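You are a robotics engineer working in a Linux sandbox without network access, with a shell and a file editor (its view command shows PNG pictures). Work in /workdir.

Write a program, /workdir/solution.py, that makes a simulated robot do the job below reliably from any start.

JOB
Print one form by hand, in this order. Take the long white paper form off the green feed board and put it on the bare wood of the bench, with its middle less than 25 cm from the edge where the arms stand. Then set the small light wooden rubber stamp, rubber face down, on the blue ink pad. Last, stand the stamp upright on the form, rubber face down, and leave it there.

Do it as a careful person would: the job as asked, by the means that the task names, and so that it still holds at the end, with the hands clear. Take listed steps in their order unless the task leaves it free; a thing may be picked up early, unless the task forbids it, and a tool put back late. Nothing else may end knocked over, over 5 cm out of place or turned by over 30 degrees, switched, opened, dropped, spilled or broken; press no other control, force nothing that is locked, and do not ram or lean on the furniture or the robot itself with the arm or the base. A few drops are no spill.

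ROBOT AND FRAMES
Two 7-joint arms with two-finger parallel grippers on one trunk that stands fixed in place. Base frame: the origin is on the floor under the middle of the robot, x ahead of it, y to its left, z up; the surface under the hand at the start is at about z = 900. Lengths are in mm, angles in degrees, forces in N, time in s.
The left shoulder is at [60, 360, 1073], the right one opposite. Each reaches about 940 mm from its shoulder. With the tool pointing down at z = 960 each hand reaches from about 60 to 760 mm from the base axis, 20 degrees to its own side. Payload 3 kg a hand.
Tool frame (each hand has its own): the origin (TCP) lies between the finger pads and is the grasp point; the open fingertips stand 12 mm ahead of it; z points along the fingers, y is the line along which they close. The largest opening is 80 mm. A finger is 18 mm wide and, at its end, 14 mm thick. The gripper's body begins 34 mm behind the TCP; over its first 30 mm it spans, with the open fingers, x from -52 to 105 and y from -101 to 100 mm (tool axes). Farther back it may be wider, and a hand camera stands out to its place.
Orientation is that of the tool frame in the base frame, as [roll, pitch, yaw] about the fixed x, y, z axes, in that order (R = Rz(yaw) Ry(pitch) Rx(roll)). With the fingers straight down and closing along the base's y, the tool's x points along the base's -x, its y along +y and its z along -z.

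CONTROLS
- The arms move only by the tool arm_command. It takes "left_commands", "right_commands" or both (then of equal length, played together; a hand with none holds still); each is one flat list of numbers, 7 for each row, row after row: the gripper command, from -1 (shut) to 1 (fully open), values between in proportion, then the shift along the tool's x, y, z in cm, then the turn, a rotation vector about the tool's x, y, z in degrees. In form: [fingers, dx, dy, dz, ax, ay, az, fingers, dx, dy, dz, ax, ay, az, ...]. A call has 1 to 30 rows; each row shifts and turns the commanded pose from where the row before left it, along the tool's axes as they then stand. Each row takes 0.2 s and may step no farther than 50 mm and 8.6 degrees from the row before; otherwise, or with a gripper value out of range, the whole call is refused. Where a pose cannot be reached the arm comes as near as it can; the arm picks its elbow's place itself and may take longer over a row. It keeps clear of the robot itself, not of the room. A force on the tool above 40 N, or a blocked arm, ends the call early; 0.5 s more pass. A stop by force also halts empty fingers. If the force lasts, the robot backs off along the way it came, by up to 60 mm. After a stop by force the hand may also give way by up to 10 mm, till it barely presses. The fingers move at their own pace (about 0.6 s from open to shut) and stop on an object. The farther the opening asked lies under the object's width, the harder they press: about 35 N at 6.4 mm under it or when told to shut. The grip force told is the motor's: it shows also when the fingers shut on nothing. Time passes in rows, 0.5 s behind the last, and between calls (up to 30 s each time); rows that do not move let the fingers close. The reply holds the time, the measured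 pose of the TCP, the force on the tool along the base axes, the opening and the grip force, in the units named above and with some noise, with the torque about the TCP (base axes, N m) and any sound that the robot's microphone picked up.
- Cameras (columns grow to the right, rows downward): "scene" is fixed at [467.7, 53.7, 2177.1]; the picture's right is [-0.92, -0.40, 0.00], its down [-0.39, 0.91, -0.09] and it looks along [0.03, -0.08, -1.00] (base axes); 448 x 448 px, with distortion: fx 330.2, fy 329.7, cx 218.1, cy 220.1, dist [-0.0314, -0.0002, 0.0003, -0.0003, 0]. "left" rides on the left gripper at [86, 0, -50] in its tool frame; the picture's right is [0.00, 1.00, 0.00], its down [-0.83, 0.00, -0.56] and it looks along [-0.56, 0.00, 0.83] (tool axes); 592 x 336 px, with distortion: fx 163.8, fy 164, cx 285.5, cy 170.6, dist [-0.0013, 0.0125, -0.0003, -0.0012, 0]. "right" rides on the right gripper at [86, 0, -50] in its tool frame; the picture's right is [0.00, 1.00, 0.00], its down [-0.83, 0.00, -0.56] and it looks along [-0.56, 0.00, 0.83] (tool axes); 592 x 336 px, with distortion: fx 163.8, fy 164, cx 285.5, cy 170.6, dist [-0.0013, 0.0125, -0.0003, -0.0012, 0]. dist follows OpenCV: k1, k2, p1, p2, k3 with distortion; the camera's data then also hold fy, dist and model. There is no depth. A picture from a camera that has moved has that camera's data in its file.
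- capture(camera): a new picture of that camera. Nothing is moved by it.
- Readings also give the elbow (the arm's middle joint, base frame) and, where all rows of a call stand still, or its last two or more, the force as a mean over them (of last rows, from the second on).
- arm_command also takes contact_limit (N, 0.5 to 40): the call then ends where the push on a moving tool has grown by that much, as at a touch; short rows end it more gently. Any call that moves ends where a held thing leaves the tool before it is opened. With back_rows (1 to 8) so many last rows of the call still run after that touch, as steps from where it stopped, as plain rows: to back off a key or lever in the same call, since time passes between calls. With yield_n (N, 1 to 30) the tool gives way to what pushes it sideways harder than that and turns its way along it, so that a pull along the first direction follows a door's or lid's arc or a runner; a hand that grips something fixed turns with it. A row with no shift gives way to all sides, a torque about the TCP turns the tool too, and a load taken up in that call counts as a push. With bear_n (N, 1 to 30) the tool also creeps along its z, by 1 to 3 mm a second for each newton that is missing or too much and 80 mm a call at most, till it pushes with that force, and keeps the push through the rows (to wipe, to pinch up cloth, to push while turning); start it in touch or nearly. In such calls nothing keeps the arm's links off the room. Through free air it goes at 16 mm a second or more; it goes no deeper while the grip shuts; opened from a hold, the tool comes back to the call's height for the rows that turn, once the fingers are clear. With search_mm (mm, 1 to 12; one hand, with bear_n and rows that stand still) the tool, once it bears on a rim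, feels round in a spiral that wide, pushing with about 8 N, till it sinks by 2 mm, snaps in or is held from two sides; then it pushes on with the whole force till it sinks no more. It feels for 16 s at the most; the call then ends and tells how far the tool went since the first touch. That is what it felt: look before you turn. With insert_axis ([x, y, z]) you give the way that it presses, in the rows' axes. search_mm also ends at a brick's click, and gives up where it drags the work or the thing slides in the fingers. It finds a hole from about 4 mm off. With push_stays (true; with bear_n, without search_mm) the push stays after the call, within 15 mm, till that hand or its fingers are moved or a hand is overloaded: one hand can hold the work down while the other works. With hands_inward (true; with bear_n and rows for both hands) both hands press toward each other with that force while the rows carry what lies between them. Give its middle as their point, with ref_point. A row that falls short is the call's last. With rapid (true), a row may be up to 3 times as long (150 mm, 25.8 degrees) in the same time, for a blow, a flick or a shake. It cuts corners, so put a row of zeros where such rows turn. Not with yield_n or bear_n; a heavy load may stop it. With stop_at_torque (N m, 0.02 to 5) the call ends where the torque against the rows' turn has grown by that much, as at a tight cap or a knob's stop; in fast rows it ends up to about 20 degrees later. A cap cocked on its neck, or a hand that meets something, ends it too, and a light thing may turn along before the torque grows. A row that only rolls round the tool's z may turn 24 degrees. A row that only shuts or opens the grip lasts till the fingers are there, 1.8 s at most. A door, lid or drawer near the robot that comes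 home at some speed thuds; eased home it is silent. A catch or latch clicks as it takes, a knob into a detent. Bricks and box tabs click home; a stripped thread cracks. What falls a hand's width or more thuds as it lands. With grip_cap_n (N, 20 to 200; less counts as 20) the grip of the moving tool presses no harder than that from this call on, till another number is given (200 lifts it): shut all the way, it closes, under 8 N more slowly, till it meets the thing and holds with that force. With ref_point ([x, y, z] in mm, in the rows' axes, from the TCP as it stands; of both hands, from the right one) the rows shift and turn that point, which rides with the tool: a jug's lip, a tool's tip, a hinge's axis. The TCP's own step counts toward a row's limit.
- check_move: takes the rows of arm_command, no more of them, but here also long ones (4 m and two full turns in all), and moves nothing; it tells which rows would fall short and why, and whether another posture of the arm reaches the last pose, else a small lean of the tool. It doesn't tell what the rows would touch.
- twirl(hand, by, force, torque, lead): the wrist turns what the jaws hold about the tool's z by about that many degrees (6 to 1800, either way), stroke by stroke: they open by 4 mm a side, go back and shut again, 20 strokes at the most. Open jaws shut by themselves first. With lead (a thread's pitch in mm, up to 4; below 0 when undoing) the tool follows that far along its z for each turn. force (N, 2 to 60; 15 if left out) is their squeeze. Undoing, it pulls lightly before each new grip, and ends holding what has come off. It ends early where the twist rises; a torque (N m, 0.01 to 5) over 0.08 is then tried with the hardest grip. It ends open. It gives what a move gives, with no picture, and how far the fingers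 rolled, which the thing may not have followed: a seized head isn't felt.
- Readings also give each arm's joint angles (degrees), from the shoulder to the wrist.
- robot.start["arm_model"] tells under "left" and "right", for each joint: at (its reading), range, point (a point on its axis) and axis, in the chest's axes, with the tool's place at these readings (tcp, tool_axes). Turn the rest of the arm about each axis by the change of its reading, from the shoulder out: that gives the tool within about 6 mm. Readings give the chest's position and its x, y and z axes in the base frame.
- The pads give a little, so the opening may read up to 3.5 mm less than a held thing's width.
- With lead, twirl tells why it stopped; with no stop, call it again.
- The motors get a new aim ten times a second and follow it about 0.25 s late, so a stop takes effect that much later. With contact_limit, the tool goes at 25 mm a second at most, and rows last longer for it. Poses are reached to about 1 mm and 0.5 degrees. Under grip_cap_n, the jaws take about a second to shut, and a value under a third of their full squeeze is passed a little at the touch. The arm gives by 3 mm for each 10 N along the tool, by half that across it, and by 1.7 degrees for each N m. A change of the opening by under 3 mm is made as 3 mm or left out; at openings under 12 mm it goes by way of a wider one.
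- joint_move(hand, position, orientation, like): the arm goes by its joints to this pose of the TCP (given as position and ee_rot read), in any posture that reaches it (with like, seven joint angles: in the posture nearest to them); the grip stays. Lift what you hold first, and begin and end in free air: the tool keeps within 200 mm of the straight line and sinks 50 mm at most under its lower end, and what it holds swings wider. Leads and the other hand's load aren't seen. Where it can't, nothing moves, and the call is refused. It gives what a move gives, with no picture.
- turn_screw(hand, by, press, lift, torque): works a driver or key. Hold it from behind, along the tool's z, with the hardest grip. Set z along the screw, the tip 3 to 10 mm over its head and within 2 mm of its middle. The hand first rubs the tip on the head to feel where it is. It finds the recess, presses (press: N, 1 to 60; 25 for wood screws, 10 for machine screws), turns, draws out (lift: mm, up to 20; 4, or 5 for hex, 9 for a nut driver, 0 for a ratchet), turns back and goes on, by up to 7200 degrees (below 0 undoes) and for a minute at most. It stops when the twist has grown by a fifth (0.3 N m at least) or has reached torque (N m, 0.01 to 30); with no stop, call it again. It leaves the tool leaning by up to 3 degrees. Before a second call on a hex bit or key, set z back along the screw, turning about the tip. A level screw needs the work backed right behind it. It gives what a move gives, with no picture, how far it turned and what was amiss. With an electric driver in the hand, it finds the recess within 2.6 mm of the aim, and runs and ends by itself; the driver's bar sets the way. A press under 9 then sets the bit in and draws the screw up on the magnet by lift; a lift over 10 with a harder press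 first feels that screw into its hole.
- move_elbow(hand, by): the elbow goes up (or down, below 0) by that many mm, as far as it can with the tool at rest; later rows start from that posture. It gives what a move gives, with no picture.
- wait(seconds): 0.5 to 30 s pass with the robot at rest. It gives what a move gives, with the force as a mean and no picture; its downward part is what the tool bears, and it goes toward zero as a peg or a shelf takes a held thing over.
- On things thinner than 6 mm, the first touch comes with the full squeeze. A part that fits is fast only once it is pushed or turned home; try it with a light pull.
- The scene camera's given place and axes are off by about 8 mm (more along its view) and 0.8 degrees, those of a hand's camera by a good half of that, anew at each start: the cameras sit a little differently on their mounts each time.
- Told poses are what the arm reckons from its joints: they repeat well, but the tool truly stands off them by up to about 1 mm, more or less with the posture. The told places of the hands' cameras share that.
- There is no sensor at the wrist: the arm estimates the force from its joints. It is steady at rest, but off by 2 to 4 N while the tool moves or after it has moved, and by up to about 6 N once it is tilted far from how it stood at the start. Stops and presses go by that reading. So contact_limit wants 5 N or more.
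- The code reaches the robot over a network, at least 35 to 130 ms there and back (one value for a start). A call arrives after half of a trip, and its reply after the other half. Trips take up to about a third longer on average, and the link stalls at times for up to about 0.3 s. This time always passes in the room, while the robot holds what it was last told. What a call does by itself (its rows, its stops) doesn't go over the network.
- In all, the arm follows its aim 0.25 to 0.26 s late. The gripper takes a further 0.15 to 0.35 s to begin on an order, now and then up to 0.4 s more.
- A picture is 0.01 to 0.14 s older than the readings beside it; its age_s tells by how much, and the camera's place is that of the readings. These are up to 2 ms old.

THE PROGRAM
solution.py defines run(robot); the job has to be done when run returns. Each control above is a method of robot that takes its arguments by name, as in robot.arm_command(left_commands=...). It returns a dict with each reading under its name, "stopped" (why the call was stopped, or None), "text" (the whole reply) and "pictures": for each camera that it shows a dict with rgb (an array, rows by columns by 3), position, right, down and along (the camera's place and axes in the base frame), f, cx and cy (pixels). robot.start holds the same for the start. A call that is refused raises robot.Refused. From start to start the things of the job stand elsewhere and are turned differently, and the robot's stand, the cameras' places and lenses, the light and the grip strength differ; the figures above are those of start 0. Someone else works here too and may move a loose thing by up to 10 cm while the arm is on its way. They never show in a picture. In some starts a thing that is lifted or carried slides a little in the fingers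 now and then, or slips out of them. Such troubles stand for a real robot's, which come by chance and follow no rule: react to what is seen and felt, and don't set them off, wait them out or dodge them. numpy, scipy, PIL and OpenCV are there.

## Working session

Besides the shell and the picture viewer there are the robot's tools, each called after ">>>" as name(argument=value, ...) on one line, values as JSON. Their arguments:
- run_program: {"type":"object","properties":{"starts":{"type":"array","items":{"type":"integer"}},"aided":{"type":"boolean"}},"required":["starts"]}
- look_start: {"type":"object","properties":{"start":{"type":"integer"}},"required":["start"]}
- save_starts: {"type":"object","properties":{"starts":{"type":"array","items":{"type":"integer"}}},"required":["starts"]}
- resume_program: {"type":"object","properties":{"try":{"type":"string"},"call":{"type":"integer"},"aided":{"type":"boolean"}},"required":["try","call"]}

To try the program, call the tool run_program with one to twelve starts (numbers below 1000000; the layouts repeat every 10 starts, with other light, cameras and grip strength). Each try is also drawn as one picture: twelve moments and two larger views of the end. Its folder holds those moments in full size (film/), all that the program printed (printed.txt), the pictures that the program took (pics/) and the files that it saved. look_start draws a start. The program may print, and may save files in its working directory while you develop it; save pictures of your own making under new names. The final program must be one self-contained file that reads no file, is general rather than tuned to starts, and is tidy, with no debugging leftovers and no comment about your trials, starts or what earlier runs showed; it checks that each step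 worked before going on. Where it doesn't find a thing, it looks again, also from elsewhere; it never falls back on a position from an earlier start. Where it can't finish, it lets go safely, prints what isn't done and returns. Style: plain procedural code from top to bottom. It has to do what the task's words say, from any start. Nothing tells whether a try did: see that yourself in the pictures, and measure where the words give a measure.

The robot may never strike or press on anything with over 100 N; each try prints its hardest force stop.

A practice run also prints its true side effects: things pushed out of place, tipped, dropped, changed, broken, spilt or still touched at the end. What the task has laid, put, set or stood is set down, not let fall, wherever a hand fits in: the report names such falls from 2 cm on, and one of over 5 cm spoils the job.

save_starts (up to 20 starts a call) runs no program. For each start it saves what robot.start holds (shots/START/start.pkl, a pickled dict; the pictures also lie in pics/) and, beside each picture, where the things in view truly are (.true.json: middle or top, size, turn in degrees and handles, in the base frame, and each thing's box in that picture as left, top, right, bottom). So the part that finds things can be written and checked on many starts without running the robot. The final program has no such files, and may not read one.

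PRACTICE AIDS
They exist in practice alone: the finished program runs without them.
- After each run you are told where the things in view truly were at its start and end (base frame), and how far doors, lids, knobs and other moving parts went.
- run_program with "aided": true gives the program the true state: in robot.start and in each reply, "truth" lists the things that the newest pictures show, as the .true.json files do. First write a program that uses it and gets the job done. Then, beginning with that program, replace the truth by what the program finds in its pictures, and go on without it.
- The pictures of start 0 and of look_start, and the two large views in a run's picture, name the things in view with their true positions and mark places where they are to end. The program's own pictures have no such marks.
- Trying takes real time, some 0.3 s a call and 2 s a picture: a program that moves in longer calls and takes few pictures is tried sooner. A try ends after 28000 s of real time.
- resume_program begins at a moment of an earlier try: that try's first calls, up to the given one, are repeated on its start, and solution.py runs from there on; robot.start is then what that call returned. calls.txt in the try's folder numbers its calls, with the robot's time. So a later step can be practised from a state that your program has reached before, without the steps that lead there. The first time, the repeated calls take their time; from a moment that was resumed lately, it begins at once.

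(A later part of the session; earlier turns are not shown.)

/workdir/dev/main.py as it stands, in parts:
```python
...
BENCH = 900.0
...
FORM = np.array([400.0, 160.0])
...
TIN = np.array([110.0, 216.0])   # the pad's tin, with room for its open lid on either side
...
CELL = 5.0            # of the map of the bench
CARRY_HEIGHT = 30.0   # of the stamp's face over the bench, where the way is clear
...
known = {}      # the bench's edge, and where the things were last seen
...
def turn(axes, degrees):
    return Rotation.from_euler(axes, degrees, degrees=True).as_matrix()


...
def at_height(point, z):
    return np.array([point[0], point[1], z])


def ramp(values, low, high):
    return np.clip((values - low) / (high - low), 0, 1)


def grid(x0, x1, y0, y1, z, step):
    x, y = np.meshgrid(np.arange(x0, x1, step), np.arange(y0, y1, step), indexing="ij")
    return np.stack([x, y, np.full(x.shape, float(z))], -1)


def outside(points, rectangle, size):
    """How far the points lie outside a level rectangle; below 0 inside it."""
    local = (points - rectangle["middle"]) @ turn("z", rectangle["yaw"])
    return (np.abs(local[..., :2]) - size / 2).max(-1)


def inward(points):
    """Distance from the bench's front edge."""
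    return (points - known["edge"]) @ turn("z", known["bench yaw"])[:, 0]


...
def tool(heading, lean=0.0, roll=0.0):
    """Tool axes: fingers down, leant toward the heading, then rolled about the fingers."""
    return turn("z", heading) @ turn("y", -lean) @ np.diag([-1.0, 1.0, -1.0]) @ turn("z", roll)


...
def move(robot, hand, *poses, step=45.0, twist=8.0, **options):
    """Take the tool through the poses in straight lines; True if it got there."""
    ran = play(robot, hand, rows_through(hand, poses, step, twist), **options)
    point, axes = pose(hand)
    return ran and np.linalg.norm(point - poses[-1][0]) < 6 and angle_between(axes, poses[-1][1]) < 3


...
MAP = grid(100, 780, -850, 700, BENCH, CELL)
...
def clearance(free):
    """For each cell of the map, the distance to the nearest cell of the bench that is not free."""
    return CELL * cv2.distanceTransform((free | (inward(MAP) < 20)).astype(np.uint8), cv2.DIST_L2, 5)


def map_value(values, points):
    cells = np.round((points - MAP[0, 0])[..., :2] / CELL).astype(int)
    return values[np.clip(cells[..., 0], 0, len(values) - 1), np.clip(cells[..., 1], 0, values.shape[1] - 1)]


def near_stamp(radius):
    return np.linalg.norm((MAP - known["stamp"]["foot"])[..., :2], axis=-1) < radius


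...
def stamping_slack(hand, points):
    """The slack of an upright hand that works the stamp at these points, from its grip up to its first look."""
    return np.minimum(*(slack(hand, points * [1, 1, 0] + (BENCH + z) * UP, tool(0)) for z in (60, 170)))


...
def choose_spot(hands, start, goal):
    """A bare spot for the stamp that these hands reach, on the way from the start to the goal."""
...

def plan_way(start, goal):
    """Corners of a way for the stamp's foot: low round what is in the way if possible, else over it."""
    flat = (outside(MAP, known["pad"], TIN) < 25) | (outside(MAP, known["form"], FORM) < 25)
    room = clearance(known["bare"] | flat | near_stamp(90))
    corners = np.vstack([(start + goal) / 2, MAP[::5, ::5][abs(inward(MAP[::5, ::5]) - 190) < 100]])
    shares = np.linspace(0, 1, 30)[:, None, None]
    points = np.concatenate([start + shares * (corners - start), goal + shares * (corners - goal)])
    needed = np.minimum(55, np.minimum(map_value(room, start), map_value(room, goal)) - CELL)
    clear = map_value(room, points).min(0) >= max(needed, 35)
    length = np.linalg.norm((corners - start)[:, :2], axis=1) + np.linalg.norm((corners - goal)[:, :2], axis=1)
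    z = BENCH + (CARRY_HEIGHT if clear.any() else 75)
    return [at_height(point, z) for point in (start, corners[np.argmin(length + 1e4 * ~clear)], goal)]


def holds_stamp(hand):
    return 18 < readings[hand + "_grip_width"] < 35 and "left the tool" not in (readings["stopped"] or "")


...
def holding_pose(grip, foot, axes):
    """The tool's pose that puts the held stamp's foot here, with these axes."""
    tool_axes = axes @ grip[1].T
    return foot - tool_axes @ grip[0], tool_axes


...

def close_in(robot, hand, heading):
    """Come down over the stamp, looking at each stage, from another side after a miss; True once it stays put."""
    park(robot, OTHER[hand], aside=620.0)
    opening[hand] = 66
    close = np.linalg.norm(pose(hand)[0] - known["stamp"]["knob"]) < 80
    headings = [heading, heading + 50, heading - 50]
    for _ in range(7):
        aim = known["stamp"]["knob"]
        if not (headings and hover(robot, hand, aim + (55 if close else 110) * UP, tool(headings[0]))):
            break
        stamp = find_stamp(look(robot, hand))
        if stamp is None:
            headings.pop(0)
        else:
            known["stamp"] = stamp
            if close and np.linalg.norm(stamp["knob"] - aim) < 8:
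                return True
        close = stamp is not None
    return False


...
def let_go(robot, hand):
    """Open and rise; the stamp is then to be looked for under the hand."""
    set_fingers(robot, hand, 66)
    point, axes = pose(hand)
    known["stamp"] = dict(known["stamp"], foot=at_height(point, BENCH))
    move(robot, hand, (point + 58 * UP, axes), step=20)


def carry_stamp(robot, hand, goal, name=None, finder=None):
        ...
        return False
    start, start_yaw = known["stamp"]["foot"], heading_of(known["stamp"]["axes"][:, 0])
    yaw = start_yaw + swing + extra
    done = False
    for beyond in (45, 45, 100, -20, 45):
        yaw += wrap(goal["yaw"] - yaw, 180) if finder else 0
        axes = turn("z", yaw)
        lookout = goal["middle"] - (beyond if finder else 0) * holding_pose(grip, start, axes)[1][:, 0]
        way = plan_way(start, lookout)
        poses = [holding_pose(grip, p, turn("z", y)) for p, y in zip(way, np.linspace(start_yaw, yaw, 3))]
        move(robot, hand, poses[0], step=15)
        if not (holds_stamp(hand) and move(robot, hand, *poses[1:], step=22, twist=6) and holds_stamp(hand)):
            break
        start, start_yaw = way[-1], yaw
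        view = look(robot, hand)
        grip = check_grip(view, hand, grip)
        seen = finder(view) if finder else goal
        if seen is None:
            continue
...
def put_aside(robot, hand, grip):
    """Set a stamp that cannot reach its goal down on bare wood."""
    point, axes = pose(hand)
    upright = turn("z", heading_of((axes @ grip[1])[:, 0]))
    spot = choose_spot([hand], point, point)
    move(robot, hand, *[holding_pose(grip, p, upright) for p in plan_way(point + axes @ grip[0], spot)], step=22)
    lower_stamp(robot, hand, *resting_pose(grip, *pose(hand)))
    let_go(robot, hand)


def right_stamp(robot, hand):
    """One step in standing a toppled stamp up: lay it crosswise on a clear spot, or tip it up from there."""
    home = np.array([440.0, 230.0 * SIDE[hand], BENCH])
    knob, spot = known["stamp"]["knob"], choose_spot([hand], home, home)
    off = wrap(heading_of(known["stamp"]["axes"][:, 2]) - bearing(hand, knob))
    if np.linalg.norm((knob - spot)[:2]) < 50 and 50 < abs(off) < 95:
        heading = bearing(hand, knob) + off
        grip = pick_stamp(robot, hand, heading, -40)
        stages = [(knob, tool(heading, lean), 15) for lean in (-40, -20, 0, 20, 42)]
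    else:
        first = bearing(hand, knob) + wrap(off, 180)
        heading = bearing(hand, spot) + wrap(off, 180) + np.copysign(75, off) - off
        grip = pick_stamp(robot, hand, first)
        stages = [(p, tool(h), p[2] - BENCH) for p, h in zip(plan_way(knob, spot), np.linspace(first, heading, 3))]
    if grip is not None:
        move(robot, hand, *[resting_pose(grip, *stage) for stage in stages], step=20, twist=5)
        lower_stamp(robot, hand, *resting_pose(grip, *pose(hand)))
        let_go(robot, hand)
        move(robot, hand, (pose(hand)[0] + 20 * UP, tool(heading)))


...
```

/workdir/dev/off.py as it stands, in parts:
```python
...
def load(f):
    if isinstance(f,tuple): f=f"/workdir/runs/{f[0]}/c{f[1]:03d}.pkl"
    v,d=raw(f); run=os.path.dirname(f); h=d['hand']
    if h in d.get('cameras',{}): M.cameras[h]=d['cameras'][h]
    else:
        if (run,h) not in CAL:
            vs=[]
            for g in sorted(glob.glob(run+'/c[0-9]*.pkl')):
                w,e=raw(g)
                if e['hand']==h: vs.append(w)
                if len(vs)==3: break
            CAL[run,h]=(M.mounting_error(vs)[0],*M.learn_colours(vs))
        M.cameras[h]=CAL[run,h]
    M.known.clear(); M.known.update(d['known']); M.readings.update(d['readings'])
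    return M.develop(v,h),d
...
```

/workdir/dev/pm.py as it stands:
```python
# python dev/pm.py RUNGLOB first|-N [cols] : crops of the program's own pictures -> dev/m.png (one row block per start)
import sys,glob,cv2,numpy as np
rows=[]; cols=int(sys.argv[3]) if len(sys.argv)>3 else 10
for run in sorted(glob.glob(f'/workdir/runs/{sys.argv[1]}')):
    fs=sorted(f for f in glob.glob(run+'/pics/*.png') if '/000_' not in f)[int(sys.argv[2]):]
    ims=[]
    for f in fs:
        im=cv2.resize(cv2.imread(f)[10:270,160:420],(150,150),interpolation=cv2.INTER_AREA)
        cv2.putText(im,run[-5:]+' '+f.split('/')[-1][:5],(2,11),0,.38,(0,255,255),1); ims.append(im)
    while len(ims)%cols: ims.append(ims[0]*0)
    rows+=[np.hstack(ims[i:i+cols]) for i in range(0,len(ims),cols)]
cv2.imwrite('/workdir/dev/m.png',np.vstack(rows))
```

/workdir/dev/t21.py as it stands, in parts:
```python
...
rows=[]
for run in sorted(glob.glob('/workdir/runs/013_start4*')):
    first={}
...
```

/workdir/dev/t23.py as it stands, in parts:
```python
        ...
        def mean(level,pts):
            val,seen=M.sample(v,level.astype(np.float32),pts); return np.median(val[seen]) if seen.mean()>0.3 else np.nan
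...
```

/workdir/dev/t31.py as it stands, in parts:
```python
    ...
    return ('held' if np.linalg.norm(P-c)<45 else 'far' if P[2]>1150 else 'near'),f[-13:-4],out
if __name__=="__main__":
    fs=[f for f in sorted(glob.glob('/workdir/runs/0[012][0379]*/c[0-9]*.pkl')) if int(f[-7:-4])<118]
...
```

View /workdir/dev/m_a.png

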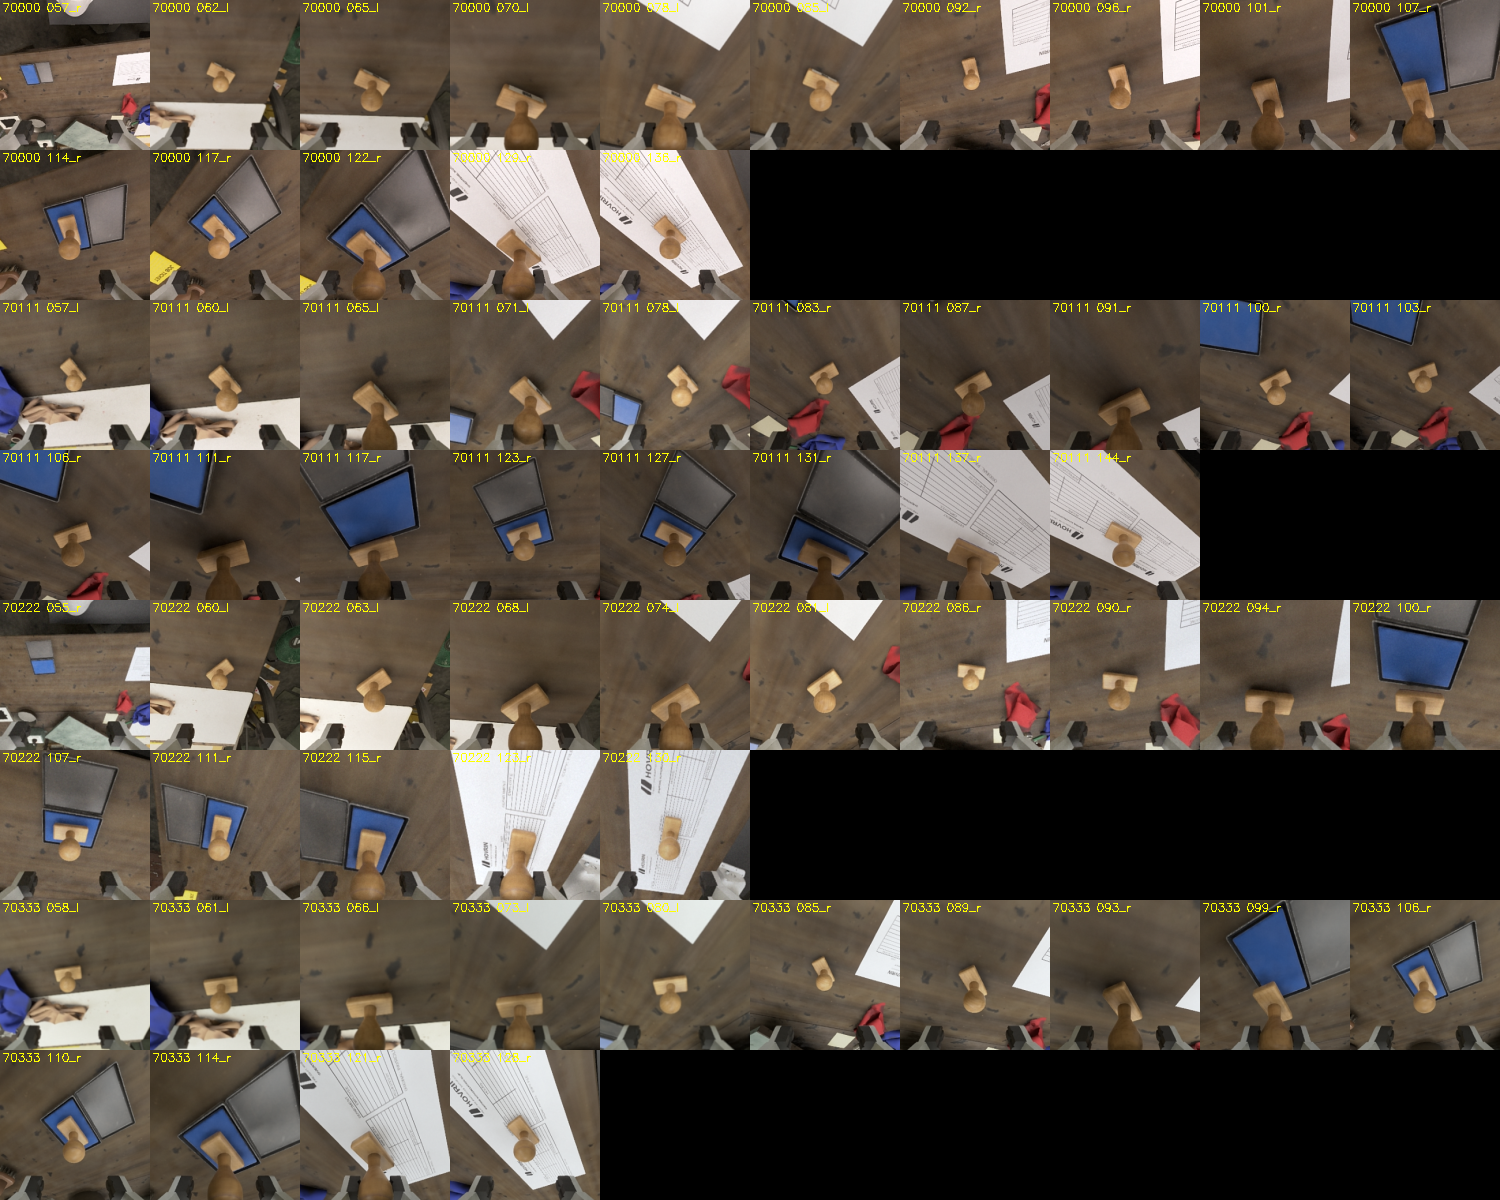

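View /workdir/dev/m_b.png

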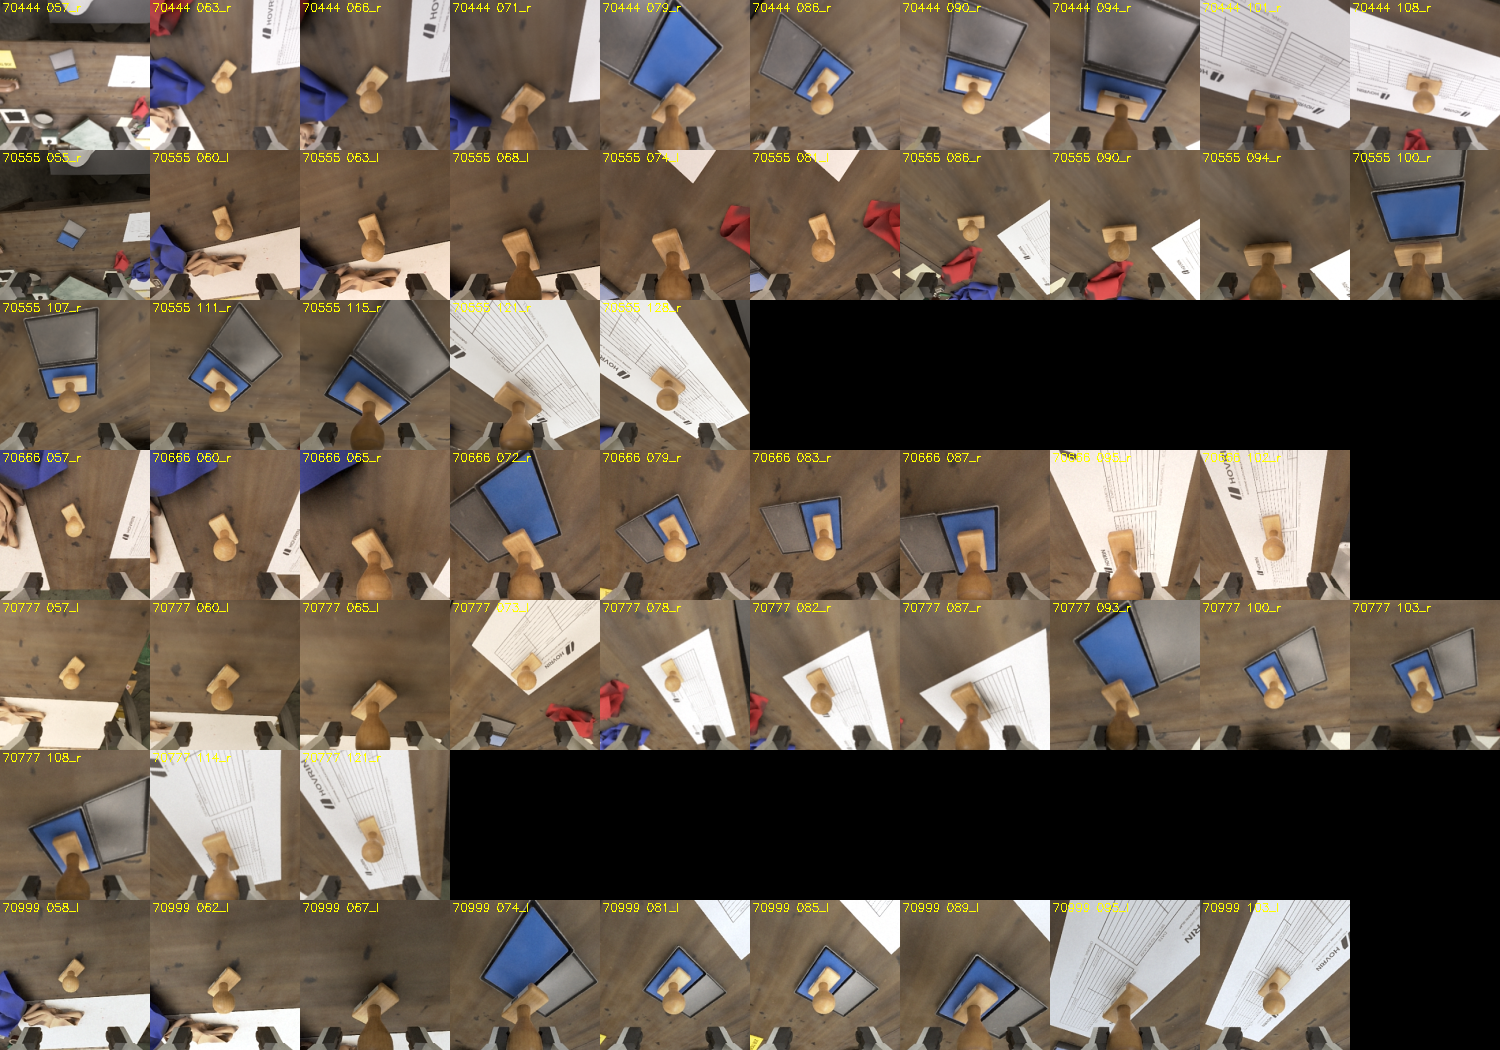

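```bash
cd /workdir; cd dev && cat > t34.py <<'E'
from off import *
def states():
    for run in sorted(glob.glob('/workdir/runs/013_start4*'),key=lambda r:r[-1]):
        for f in sorted(glob.glob(run+'/c[0-9]*.pkl')):
            d=pickle.load(open(f,'rb'))
            if d['by']=='close_in': yield run,d; break
def legs():
    K=M.known; foot=K['stamp']['foot']; goal=K['pad']['middle']
    both=max(min(M.stamping_slack(h,foot),M.stamping_slack(h,goal)) for h in M.SIDE)
    pts=[foot,goal] if both>15 else [foot,M.choose_spot(M.SIDE,foot,goal),goal]
    pts.append(K['form']['middle'])
    return [M.plan_way(a,b) for a,b in zip(pts,pts[1:])]
if __name__=="__main__":
    ims=[]; shift=float(sys.argv[1]) if len(sys.argv)>1 else 0
    for run,d in states():
        M.known.clear(); M.known.update(d['known']); K=M.known
        K['form']=dict(K['form'],middle=K['form']['middle']-shift*M.turn('z',K['bench yaw'])[:,0])
        im=np.zeros(M.MAP.shape,np.uint8); im[K['bare']]=(60,80,110); im[M.outside(M.MAP,K['form'],M.FORM)<0]=230; im[M.outside(M.MAP,K['pad'],M.PAD)<0]=(255,80,0)
        im=cv2.resize(im,None,fx=1.6,fy=1.6,interpolation=0); over=0; t=time.time(); L=legs(); t=time.time()-t
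        for k,w in enumerate(L):
            p=((np.array(w)-M.MAP[0,0])[:,[1,0]]/M.CELL*1.6).astype(np.int32); cv2.polylines(im,[p],False,(0,0,255) if k<len(L)-1 else (0,200,0),1)
            if k<len(L)-1:
                for a,b in zip(w,w[1:]):
                    q=np.linspace(a,b,100); over+=(M.outside(q,K['form'],M.FORM)<0).mean()*np.linalg.norm(b-a)
        cv2.putText(im,f"{run[-1]} over {over:.0f} in {M.inward(K['form']['middle']):.0f} z {[int(w[0][2]-900) for w in L]} {t:.2f}s",(2,12),0,.45,(0,255,255),1); ims.append(im)
    while len(ims)%3: ims.append(ims[0]*0)
    cv2.imwrite('m.png',np.vstack([np.hstack(ims[i:i+3]) for i in range(0,len(ims),3)]))
E
python t34.py
```

```text
(no output)
```

View /workdir/dev/m.png

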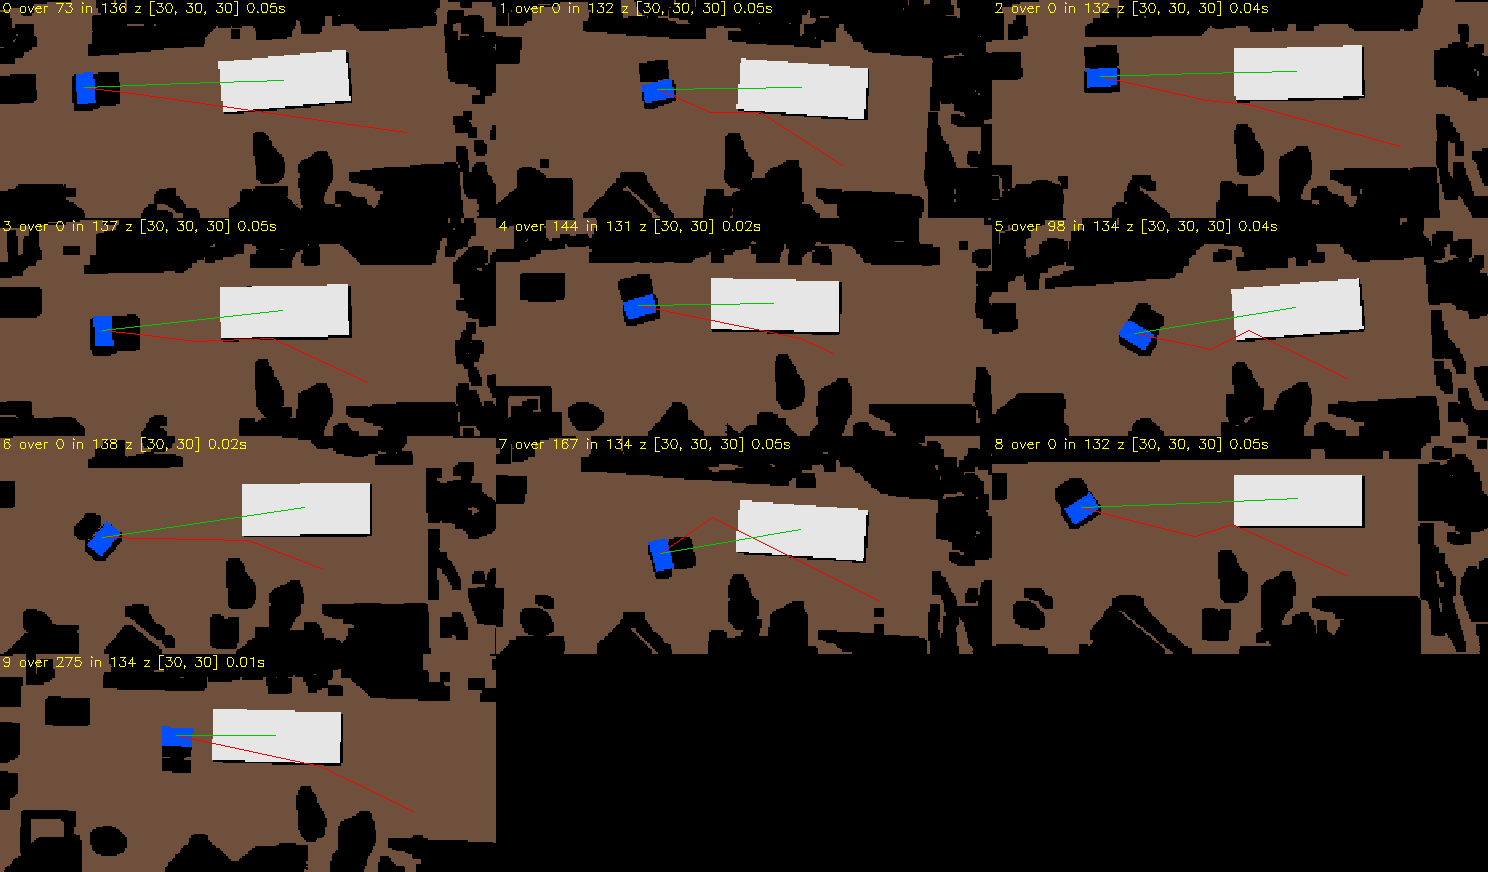

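```bash
cd /workdir && python - <<'E'
p='dev/main.py'; s=open(p).read()
a=s.index('def plan_way'); b=s.index('def holds_stamp')
s=s[:a]+'''def plan_way(hand, start, goal):
    """Corners of a way for the stamp's foot: low round what is in the way if possible, else over it.

    Unless it leads to the form, it keeps off that too, so that the stamp does not touch it out of turn.
    """
    off_form = outside(MAP, known["form"], FORM)
    room = clearance(known["bare"] | (outside(MAP, known["pad"], TIN) < 25) | (off_form < 25) | near_stamp(90))
    blocked = room < np.clip(min(map_value(room, start), map_value(room, goal)) - CELL, 35, 55)
    toll = 1 + 1e5 * blocked + 3 * ramp(off_form, 30, -5) * (map_value(off_form, goal) > 0)
    lane = known["edge"] + grid(90, 291, -800, 701, 0, 10)[:, ::6] @ turn("z", known["bench yaw"]).T
    detour = np.linalg.norm(lane - start, axis=-1) + np.linalg.norm(lane - goal, axis=-1) - np.linalg.norm(goal - start)
    corners = np.vstack([start, goal, lane[(detour < 250) & (stamping_slack(hand, lane) > 10)]]) * [1, 1, 0]
    legs = corners[:, None] - corners
    tolls = [map_value(toll, corners + share * legs) for share in np.linspace(0, 1, 30)]
    lengths = np.linalg.norm(legs, axis=-1)
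    costs = lengths * np.mean(tolls, axis=0) + 10 * (lengths > 0)
    totals = costs[0][:, None] + costs + costs[1]
    first, second = np.unravel_index(totals.argmin(), totals.shape)
    z = BENCH + (CARRY_HEIGHT if totals.min() < 1e4 else 75)
    return [at_height(corners[i], z) for i in dict.fromkeys((0, first, second, 1))]


'''+s[b:]
s=s.replace('''        way = plan_way(start, lookout)
        poses = [holding_pose(grip, p, turn("z", y)) for p, y in zip(way, np.linspace(start_yaw, yaw, 3))]
''','''        way = plan_way(hand, start, lookout)
        poses = [holding_pose(grip, p, turn("z", y)) for p, y in zip(way, np.linspace(start_yaw, yaw, len(way)))]
''')
s=s.replace('''    spot = choose_spot([hand], point, point)
    move(robot, hand, *[holding_pose(grip, p, upright) for p in plan_way(point + axes @ grip[0], spot)], step=22)
''','''    way = plan_way(hand, point + axes @ grip[0], choose_spot([hand], point, point))
    move(robot, hand, *[holding_pose(grip, p, upright) for p in way], step=22)
''')
s=s.replace('''        stages = [(p, tool(h), p[2] - BENCH) for p, h in zip(plan_way(knob, spot), np.linspace(first, heading, 3))]
''','''        way = plan_way(hand, knob, spot)
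        stages = [(p, tool(h), p[2] - BENCH) for p, h in zip(way, np.linspace(first, heading, len(way)))]
''')
open(p,'w').write(s)
E
grep -n "plan_way" dev/main.py; cd dev; python - <<'E'
s=open('t34.py').read()
s=s.replace("return [M.plan_way(a,b) for a,b in zip(pts,pts[1:])]","return [M.plan_way(max(M.SIDE,key=lambda h:min(M.stamping_slack(h,a),M.stamping_slack(h,b))),a,b) for a,b in zip(pts,pts[1:])]")
open('t34.py','w').write(s)
E
python t34.py
```

```text
895:def plan_way(hand, start, goal):
1028:        way = plan_way(hand, start, lookout)
1059:    way = plan_way(hand, point + axes @ grip[0], choose_spot([hand], point, point))
1078:        way = plan_way(hand, knob, spot)
```

View /workdir/dev/m.png

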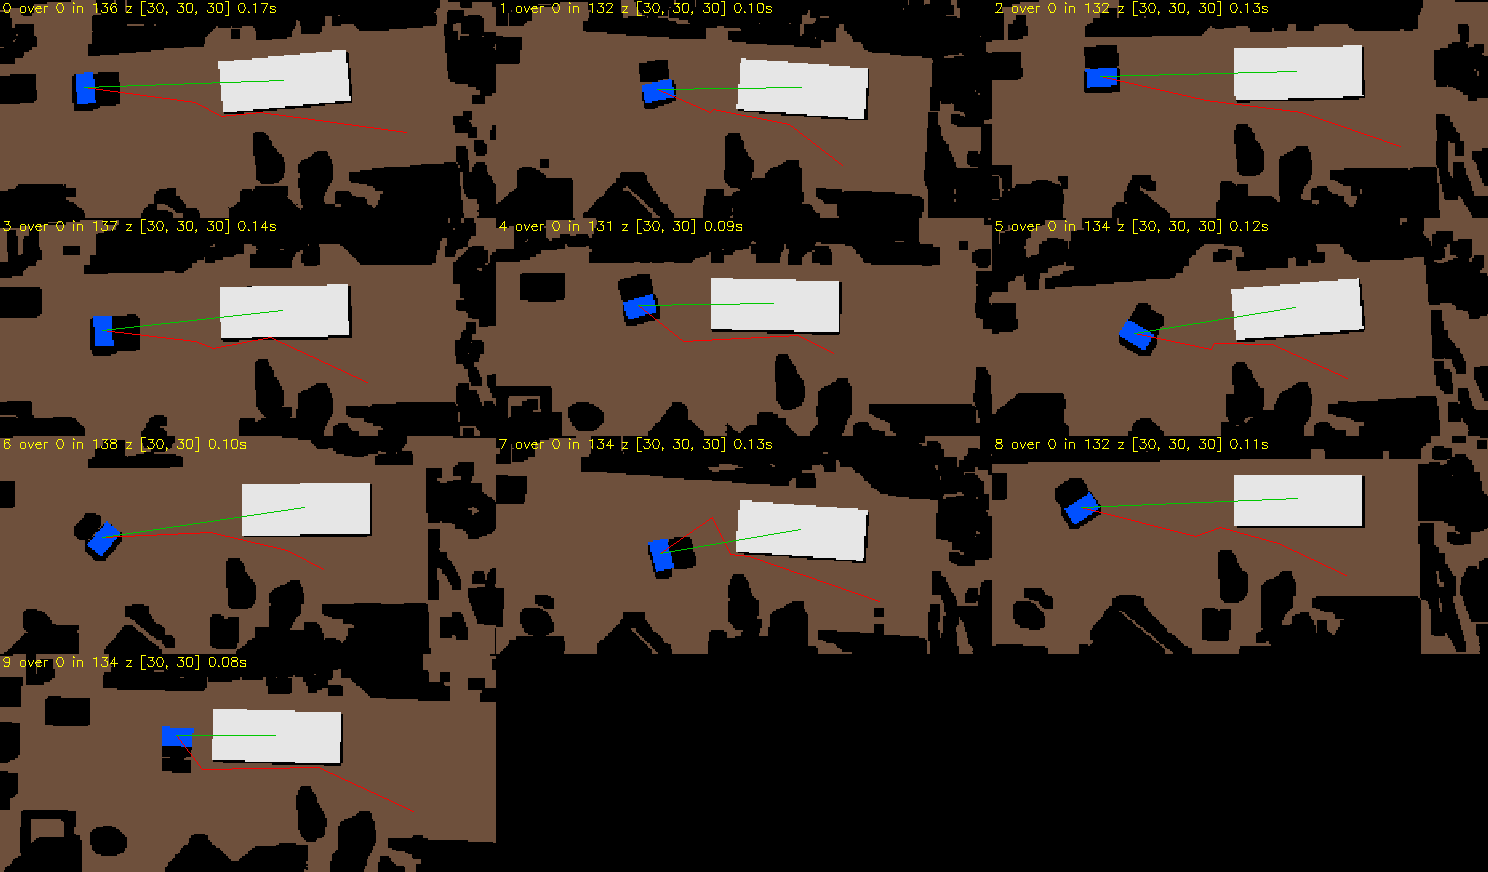

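```bash
cd /workdir && python - <<'E'
p='dev/main.py'; s=open(p).read()
s=s.replace('''    """Open and rise; the stamp is then to be looked for under the hand."""
''','''    """Open and rise; the stamp is then to be looked for under the hand."""
    if not holds_stamp(hand):
        print(f"The stamp has slipped from the {hand} hand.")
''')
open(p,'w').write(s)
E
awk 'length>120 {print FILENAME": "FNR": "length}' dev/main.py; cat dev/main.py dev/harness.py > solution.py; cat dev/test_topple.py
```

```text
_MORE=["right_stamp","close_in"]
def _test(robot):
    readings.update(robot.start); opening.update(left=80,right=80)
    get_bearings(robot); place_form(robot); survey(robot)
    rng=np.random.default_rng(int(known["stamp"]["foot"][1]))
    st=known["stamp"]; hand="left"; b=bearing(hand,st["foot"]); yaw=heading_of(st["axes"][:,0])
    long_way = rng.random()<0.3
    h=b+wrap(yaw+(0 if long_way else 90)-b,180)
    grip=pick_stamp(robot,hand,h)
    spot=choose_spot([hand],st["foot"],st["foot"]*[1,1,1]-[60,0,0])
    h2=bearing(hand,spot)+rng.uniform(-80,80)
    move(robot,hand,resting_pose(grip,st["foot"],tool(h),20),resting_pose(grip,spot,tool(h2),20),resting_pose(grip,spot,tool(h2,-58 if long_way else rng.choice([-42,36])),12),step=20)
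    lower_stamp(robot,hand,*resting_pose(grip,*pose(hand))); let_go(robot,hand)
    move(robot,hand,(pose(hand)[0]+20*UP,tool(h2)))
    _L("TOPPLED",long_way)
    s=find_stamp(look(robot,hand))
    if s is None: survey(robot)
    else: known["stamp"]=s
    try:
        bring_stamp(robot, "pad", PAD, -2, find_pad); bring_stamp(robot, "form", FORM, 10, follow_form); print("done")
    except Unfinished as t: print(t)
    for hand in SIDE: withdraw(robot,hand)
```

>>> run_program(starts=[70777,70888,80019,80024,80035,80040], aided=true)

```text
start 70777: the program ran to its end; ended at 163 s after 107 calls; force stops 0; side effects: none; picture: runs/022_start70777/film.png
truly, at the start (base frame, mm): overtime form middle [873.0, -202.0, 985.0], its own corners [[917.0, 7.0, 964.0], [697.0, -326.0, 986.0], [831.0, -413.0, 987.0], [1049.0, -78.0, 986.0]], 100% lying open; front bench strip top [369.0, -68.0, 900.0], turned -95.0 degrees; rubber stamp middle [618.0, 345.0, 939.0], turned -40.0 degrees; stamp pad top [469.0, -336.0, 914.0], turned 14.0 degrees; ink pad middle [460.0, -301.0, 908.0], turned 14.0 degrees; rag middle [753.0, 142.0, 913.0], its own corners [[758.0, 159.0, 901.0], [740.0, 61.0, 900.0], [745.0, 172.0, 922.0], [790.0, 248.0, 900.0]], 26% lying open; rag middle [707.0, 35.0, 919.0], its own corners [[721.0, 41.0, 900.0], [796.0, -14.0, 920.0], [766.0, 37.0, 958.0], [603.0, 89.0, 900.0]], 26% lying open; rag middle [618.0, -89.0, 918.0], its own corners [[622.0, -88.0, 900.0], [667.0, -43.0, 914.0], [631.0, -44.0, 918.0], [514.0, -89.0, 903.0]], 20% lying open; packing board middle [750.0, -153.0, 902.0], its own corners [[707.0, -103.0, 900.0], [693.0, -186.0, 900.0], [792.0, -203.0, 900.0], [806.0, -120.0, 900.0]], 100% lying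 open; feed board middle [886.0, -330.0, 975.0], turned to -0.0 degrees (shut 0.0, open 35.0)
truly, at the end (base frame, mm): overtime form middle [391.0, 101.0, 900.0], its own corners [[330.0, 308.0, 900.0], [293.0, -90.0, 900.0], [452.0, -105.0, 900.0], [490.0, 293.0, 900.0]], 100% lying open; front bench strip top [369.0, -68.0, 900.0], turned -95.0 degrees; rubber stamp middle [392.0, 100.0, 939.0], turned -93.0 degrees; stamp pad top [469.0, -336.0, 914.0], turned 14.0 degrees; ink pad middle [460.0, -301.0, 908.0], turned 14.0 degrees
truly, parts that move: feed board turns from 0 (shut) to 35 (open) degrees: -0 at the start, -0 to -0 on the way, -0 at the end; numbering head plunger slides from 0 (shut) to 2 (open) mm: -0 at the start, -0 to -0 on the way, -0 at the end
The form lies on the bench with the inked stamp standing on it.

start 70888: the program ran to its end; ended at 204 s after 137 calls; force stops 0; side effects: none; picture: runs/022_start70888/film.png
truly, at the start (base frame, mm): overtime form middle [806.0, -197.0, 985.0], its own corners [[830.0, 15.0, 964.0], [642.0, -337.0, 986.0], [784.0, -411.0, 987.0], [970.0, -57.0, 986.0]], 100% lying open; front bench strip top [292.0, -111.0, 900.0], turned -89.0 degrees; rubber stamp middle [538.0, 258.0, 939.0], turned 56.0 degrees; stamp pad top [324.0, -573.0, 914.0], turned 123.0 degrees; rag middle [542.0, -109.0, 918.0], its own corners [[546.0, -107.0, 900.0], [585.0, -58.0, 914.0], [551.0, -63.0, 918.0], [437.0, -118.0, 903.0]], 20% lying open; rag middle [619.0, 23.0, 919.0], its own corners [[632.0, 31.0, 900.0], [712.0, -17.0, 920.0], [677.0, 31.0, 958.0], [509.0, 68.0, 900.0]], 26% lying open; rag middle [654.0, 134.0, 913.0], its own corners [[658.0, 151.0, 901.0],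 [648.0, 52.0, 900.0], [644.0, 163.0, 922.0], [681.0, 243.0, 900.0]], 26% lying open; numbering head middle [693.0, -74.0, 912.0], turned -101.0 degrees; packing board middle [678.0, -160.0, 902.0], its own corners [[632.0, -114.0, 900.0], [625.0, -199.0, 900.0], [725.0, -206.0, 900.0], [731.0, -122.0, 900.0]], 100% lying open; plastic spacer middle [716.0, -21.0, 903.0], turned -56.0 degrees
truly, at the end (base frame, mm): overtime form middle [296.0, 105.0, 900.0], its own corners [[216.0, 305.0, 900.0], [215.0, -95.0, 900.0], [375.0, -95.0, 900.0], [376.0, 305.0, 900.0]], 100% lying open; front bench strip top [292.0, -111.0, 900.0], turned -89.0 degrees; rubber stamp middle [296.0, 104.0, 939.0], turned 92.0 degrees; stamp pad top [324.0, -573.0, 914.0], turned 123.0 degrees; ink pad middle [294.0, -592.0, 908.0], turned 123.0 degrees
truly, parts that move: numbering head plunger slides from 0 (shut) to 2 (open) mm: -0 at the start, -0 to -0 on the way, -0 at the end; feed board turns from 0 (shut) to 35 (open) degrees: -0 at the start, -0 to -0 on the way, -0 at the end
The stamp has slipped from the left hand.
The stamp has slipped from the right hand.
The stamp has slipped from the right hand.
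The form lies on the bench with the inked stamp standing on it.

start 80019: the program ran to its end; ended at 138 s after 90 calls; force stops 0; side effects: none; picture: runs/022_start80019/film.png
truly, at the start (base frame, mm): overtime form middle [859.0, 9.0, 985.0], its own corners [[894.0, 220.0, 964.0], [689.0, -122.0, 986.0], [827.0, -203.0, 987.0], [1030.0, 141.0, 986.0]], 100% lying open; front bench strip top [350.0, 120.0, 900.0], turned -92.0 degrees; rubber stamp middle [591.0, 438.0, 939.0], turned -47.0 degrees; stamp pad top [356.0, -299.0, 914.0], turned -93.0 degrees; ink pad middle [392.0, -301.0, 908.0], turned -93.0 degrees; rag middle [600.0, 111.0, 918.0], its own corners [[604.0, 112.0, 900.0], [646.0, 159.0, 914.0], [611.0, 156.0, 918.0], [495.0, 106.0, 903.0]], 20% lying open; rag middle [683.0, 238.0, 919.0], its own corners [[697.0, 245.0, 900.0], [774.0, 193.0, 920.0], [742.0, 243.0, 958.0], [576.0, 288.0, 900.0]], 26% lying open; feed board middle [878.0, -118.0, 975.0], turned to -0.0 degrees (shut 0.0, open 35.0); wash dish middle [665.0, -518.0, 919.0], turned -92.0 degrees; rag middle [724.0, 347.0, 913.0], its own corners [[729.0, 364.0, 901.0], [714.0, 266.0, 900.0], [715.0, 377.0, 922.0], [757.0, 455.0, 900.0]], 26% lying open; packing board middle [734.0, 53.0, 902.0], its own corners [[690.0, 101.0, 900.0], [679.0, 17.0, 900.0], [778.0, 4.0, 900.0], [789.0, 88.0, 900.0]], 100% lying open
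truly, at the end (base frame, mm): overtime form middle [356.0, 4.0, 900.0], its own corners [[291.0, 210.0, 900.0], [261.0, -189.0, 900.0], [420.0, -201.0, 900.0], [450.0, 198.0, 900.0]], 100% lying open; front bench strip top [350.0, 120.0, 900.0], turned -92.0 degrees; rubber stamp middle [356.0, 5.0, 939.0], turned -98.0 degrees; stamp pad top [356.0, -299.0, 914.0], turned -93.0 degrees; ink pad middle [392.0, -301.0, 908.0], turned -93.0 degrees
truly, parts that move: feed board turns from 0 (shut) to 35 (open) degrees: -0 at the start, -0 to -0 on the way, -0 at the end; numbering head plunger slides from 0 (shut) to 2 (open) mm: -0 at the start, -0 to -0 on the way, -0 at the end
The form lies on the bench with the inked stamp standing on it.

start 80024: the program ran to its end; ended at 141 s after 90 calls; force stops 0; side effects: none; picture: runs/022_start80024/film.png
truly, at the start (base frame, mm): overtime form middle [876.0, -39.0, 985.0], its own corners [[905.0, 172.0, 964.0], [709.0, -175.0, 986.0], [849.0, -253.0, 987.0], [1042.0, 97.0, 986.0]], 100% lying open; front bench strip top [363.0, 58.0, 900.0], turned -91.0 degrees; rubber stamp middle [524.0, 203.0, 939.0], turned 45.0 degrees; stamp pad top [374.0, -403.0, 914.0], turned 105.0 degrees; ink pad middle [340.0, -413.0, 908.0], turned 105.0 degrees; rag middle [613.0, 55.0, 918.0], its own corners [[617.0, 57.0, 900.0], [658.0, 105.0, 914.0], [623.0, 101.0, 918.0], [509.0, 48.0, 903.0]], 20% lying open; rag middle [693.0, 185.0, 919.0], its own corners [[707.0, 192.0, 900.0], [785.0, 142.0, 920.0], [751.0, 191.0, 958.0], [585.0, 232.0, 900.0]], 26% lying open; rag middle [731.0, 295.0, 913.0], its own corners [[735.0, 312.0, 901.0], [724.0, 214.0, 900.0], [721.0, 324.0, 922.0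], [761.0, 404.0, 900.0]], 26% lying open; packing board middle [749.0, 0.0, 902.0], its own corners [[703.0, 48.0, 900.0], [695.0, -37.0, 900.0], [794.0, -47.0, 900.0], [803.0, 38.0, 900.0]], 100% lying open; feed board middle [898.0, -166.0, 975.0], turned to -0.0 degrees (shut 0.0, open 35.0); numbering head middle [765.0, 87.0, 912.0], turned -103.0 degrees
truly, at the end (base frame, mm): overtime form middle [371.0, 19.0, 900.0], its own corners [[294.0, 220.0, 900.0], [288.0, -180.0, 900.0], [448.0, -182.0, 900.0], [454.0, 218.0, 900.0]], 100% lying open; front bench strip top [363.0, 58.0, 900.0], turned -91.0 degrees; rubber stamp middle [370.0, 20.0, 939.0], turned -86.0 degrees; stamp pad top [374.0, -403.0, 914.0], turned 105.0 degrees; ink pad middle [340.0, -413.0, 908.0], turned 105.0 degrees
truly, parts that move: feed board turns from 0 (shut) to 35 (open) degrees: -0 at the start, -0 to -0 on the way, -0 at the end; numbering head plunger slides from 0 (shut) to 2 (open) mm: -0 at the start, -0 to -0 on the way, -0 at the end
The form lies on the bench with the inked stamp standing on it.

start 80035: the program ran to its end; ended at 170 s after 110 calls; force stops 0; side effects: none; picture: runs/022_start80035/film.png
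truly, at the start (base frame, mm): overtime form middle [908.0, -125.0, 985.0], its own corners [[916.0, 88.0, 964.0], [755.0, -277.0, 986.0], [902.0, -341.0, 987.0], [1060.0, 27.0, 986.0]], 100% lying open; front bench strip top [388.0, -79.0, 900.0], turned -85.0 degrees; rubber stamp middle [602.0, 260.0, 939.0], turned -171.0 degrees; stamp pad top [463.0, -403.0, 914.0], turned 59.0 degrees; ink pad middle [432.0, -385.0, 908.0], turned 59.0 degrees; rag middle [638.0, -58.0, 918.0], its own corners [[641.0, -55.0, 900.0], [677.0, -4.0, 914.0], [643.0, -11.0, 918.0], [534.0, -75.0, 903.0]], 20% lying open; rag middle [704.0, 80.0, 919.0], its own corners [[717.0, 88.0, 900.0], [800.0, 46.0, 920.0], [761.0, 92.0, 958.0], [592.0, 116.0, 900.0]], 26% lying open; rag middle [731.0, 193.0, 913.0], its own corners [[733.0, 210.0, 901.0], [732.0, 111.0, 900.0], [718.0, 221.0, 922.0], [750.0, 304.0, 900.0]], 26% lying open
truly, at the end (base frame, mm): overtime form middle [381.0, 105.0, 900.0], its own corners [[284.0, 298.0, 900.0], [317.0, -101.0, 900.0], [477.0, -88.0, 900.0], [444.0, 311.0, 900.0]], 100% lying open; front bench strip top [388.0, -79.0, 900.0], turned -85.0 degrees; rubber stamp middle [381.0, 104.0, 939.0], turned 99.0 degrees; stamp pad top [463.0, -403.0, 914.0], turned 59.0 degrees; ink pad middle [432.0, -385.0, 908.0], turned 59.0 degrees
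truly, parts that move: feed board turns from 0 (shut) to 35 (open) degrees: -0 at the start, -0 to -0 on the way, -0 at the end; numbering head plunger slides from 0 (shut) to 2 (open) mm: -0 at the start, -0 to -0 on the way, -0 at the end
The form lies on the bench with the inked stamp standing on it.

start 80040: the program ran to its end; ended at 179 s after 108 calls; force stops 0; side effects: none; picture: runs/022_start80040/film.png
truly, at the start (base frame, mm): overtime form middle [867.0, -87.0, 985.0], its own corners [[873.0, 126.0, 964.0], [715.0, -240.0, 986.0], [862.0, -302.0, 987.0], [1018.0, 66.0, 986.0]], 100% lying open; front bench strip top [347.0, -44.0, 900.0], turned -85.0 degrees; rubber stamp middle [513.0, 415.0, 939.0], turned -110.0 degrees; stamp pad top [373.0, -588.0, 914.0], turned 5.0 degrees; rag middle [662.0, 116.0, 919.0], its own corners [[674.0, 125.0, 900.0], [758.0, 84.0, 920.0], [719.0, 129.0, 958.0], [549.0, 152.0, 900.0]], 26% lying open; rag middle [596.0, -21.0, 918.0], its own corners [[600.0, -19.0, 900.0], [635.0, 33.0, 914.0], [601.0, 26.0, 918.0], [493.0, -39.0, 903.0]], 20% lying open; rag middle [688.0, 230.0, 913.0], its own corners [[690.0, 247.0, 901.0], [689.0, 148.0, 900.0], [675.0, 258.0, 922.0], [706.0, 341.0, 900.0]], 26% lying open; numbering head middle [743.0, 26.0, 912.0], turned -97.0 degrees; plastic spacer middle [763.0, 81.0, 903.0], turned -51.0 degrees; packing board middle [736.0, -61.0, 902.0], its own corners [[686.0, -19.0, 900.0], [687.0, -104.0, 900.0], [787.0, -103.0, 900.0], [786.0, -18.0, 900.0]], 100% lying open
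truly, at the end (base frame, mm): overtime form middle [348.0, 45.0, 900.0], its own corners [[240.0, 232.0, 900.0], [297.0, -164.0, 900.0], [455.0, -141.0, 900.0], [398.0, 255.0, 900.0]], 100% lying open; front bench strip top [347.0, -44.0, 900.0], turned -85.0 degrees; rubber stamp middle [347.0, 45.0, 939.0], turned -79.0 degrees; stamp pad top [373.0, -588.0, 914.0], turned 5.0 degrees; ink pad middle [370.0, -552.0, 908.0], turned 5.0 degrees
truly, parts that move: feed board turns from 0 (shut) to 35 (open) degrees: -0 at the start, -0 to -0 on the way, -0 at the end; numbering head plunger slides from 0 (shut) to 2 (open) mm: -0 at the start, -0 to -0 on the way, -0 at the end
The stamp has slipped from the left hand.
The form lies on the bench with the inked stamp standing on it.
```

```bash
cd /workdir; cp dev/main.py dev/main_v7.py; python dev/ev.py 022 300; grep -h "plan_way" runs/022*/log.txt | grep -c "975"; grep -n -B1 -A6 "left the tool" runs/022_start80040/log.txt | cut -c1-230
```

```text
70777 (107) 
70888 (137) 56:SLIP 58:carry_stamp-F 74:SLIP 76:carry_stamp-F 109:SLIP 111:carry_stamp-F
80019 (90) 
80024 (90) 
80035 (110) 
80040 (108) 60:SLIP 62:carry_stamp-F
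0
69-59 arm_c left t 96.9 [513.8, 415.4, 988.1] w 29.4 q [-6, -9, -1, 142, 0, 47, 0] 
70:60 arm_c left t 103.4 [457.0, -171.9, 990.4] w 0.0 q [28, 27, 30, 97, -15, 59, 22] stopped in row 29 (left hand): the held thing left the tool; the commanded pose is now the
71-    move False
72-61 arm_c left t 105.0 [456.6, -171.3, 990.4] w 66.1 q [28, 27, 29, 97, -15, 59, 22] 
73-62 arm_c left t 106.2 [457.5, -170.2, 1046.7] w 66.1 q [28, 24, 30, 93, -13, 66, 20] 
74-    carry_stamp False
75-64 capture left < form [348.0, 45.0, 900.0]  1.0> <stamp [484.0, -143.0, 939.0] -156.0 0> <p pad [373.0, -588.0, 914.0] 5.0 >
76-    find_stamp {foot=[484.5, -143.7, 900.0] axes=[yaw23 tilt0] match=0.96 visible=1.00 rank=1.22}
```

```bash
cd /workdir && python - <<'E'
import glob,re,json,numpy as np
TRUE=[{t['name']:t for f in glob.glob(f'/workdir/shots/*{k}/pics/*.true.json')[:12] for t in json.load(open(f))['things']} for k in range(10)]
n=0; worst={}
for f in sorted(glob.glob('runs/*/log.txt')):
    k=int(f.split('/')[1][-1]); txt=open(f).read(); n+=1
    for tag,name,key,until in ((' form','overtime form','centre','pinch_form'),('stamp','rubber stamp','centre','pick_stamp'),('p pad','stamp pad','top','zzz')):
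        ps=[np.array(eval(p)) for p in re.findall('<'+tag+r' \[(.*?)\]',txt.split(until)[0])]
        if ps:
            d=max(np.linalg.norm((p-TRUE[k][name][key])[:2]) for p in ps)
            if d>8: print(f,name,round(d))
print(n)
E
```

```text
runs/008_start213/log.txt stamp pad 8
63
```

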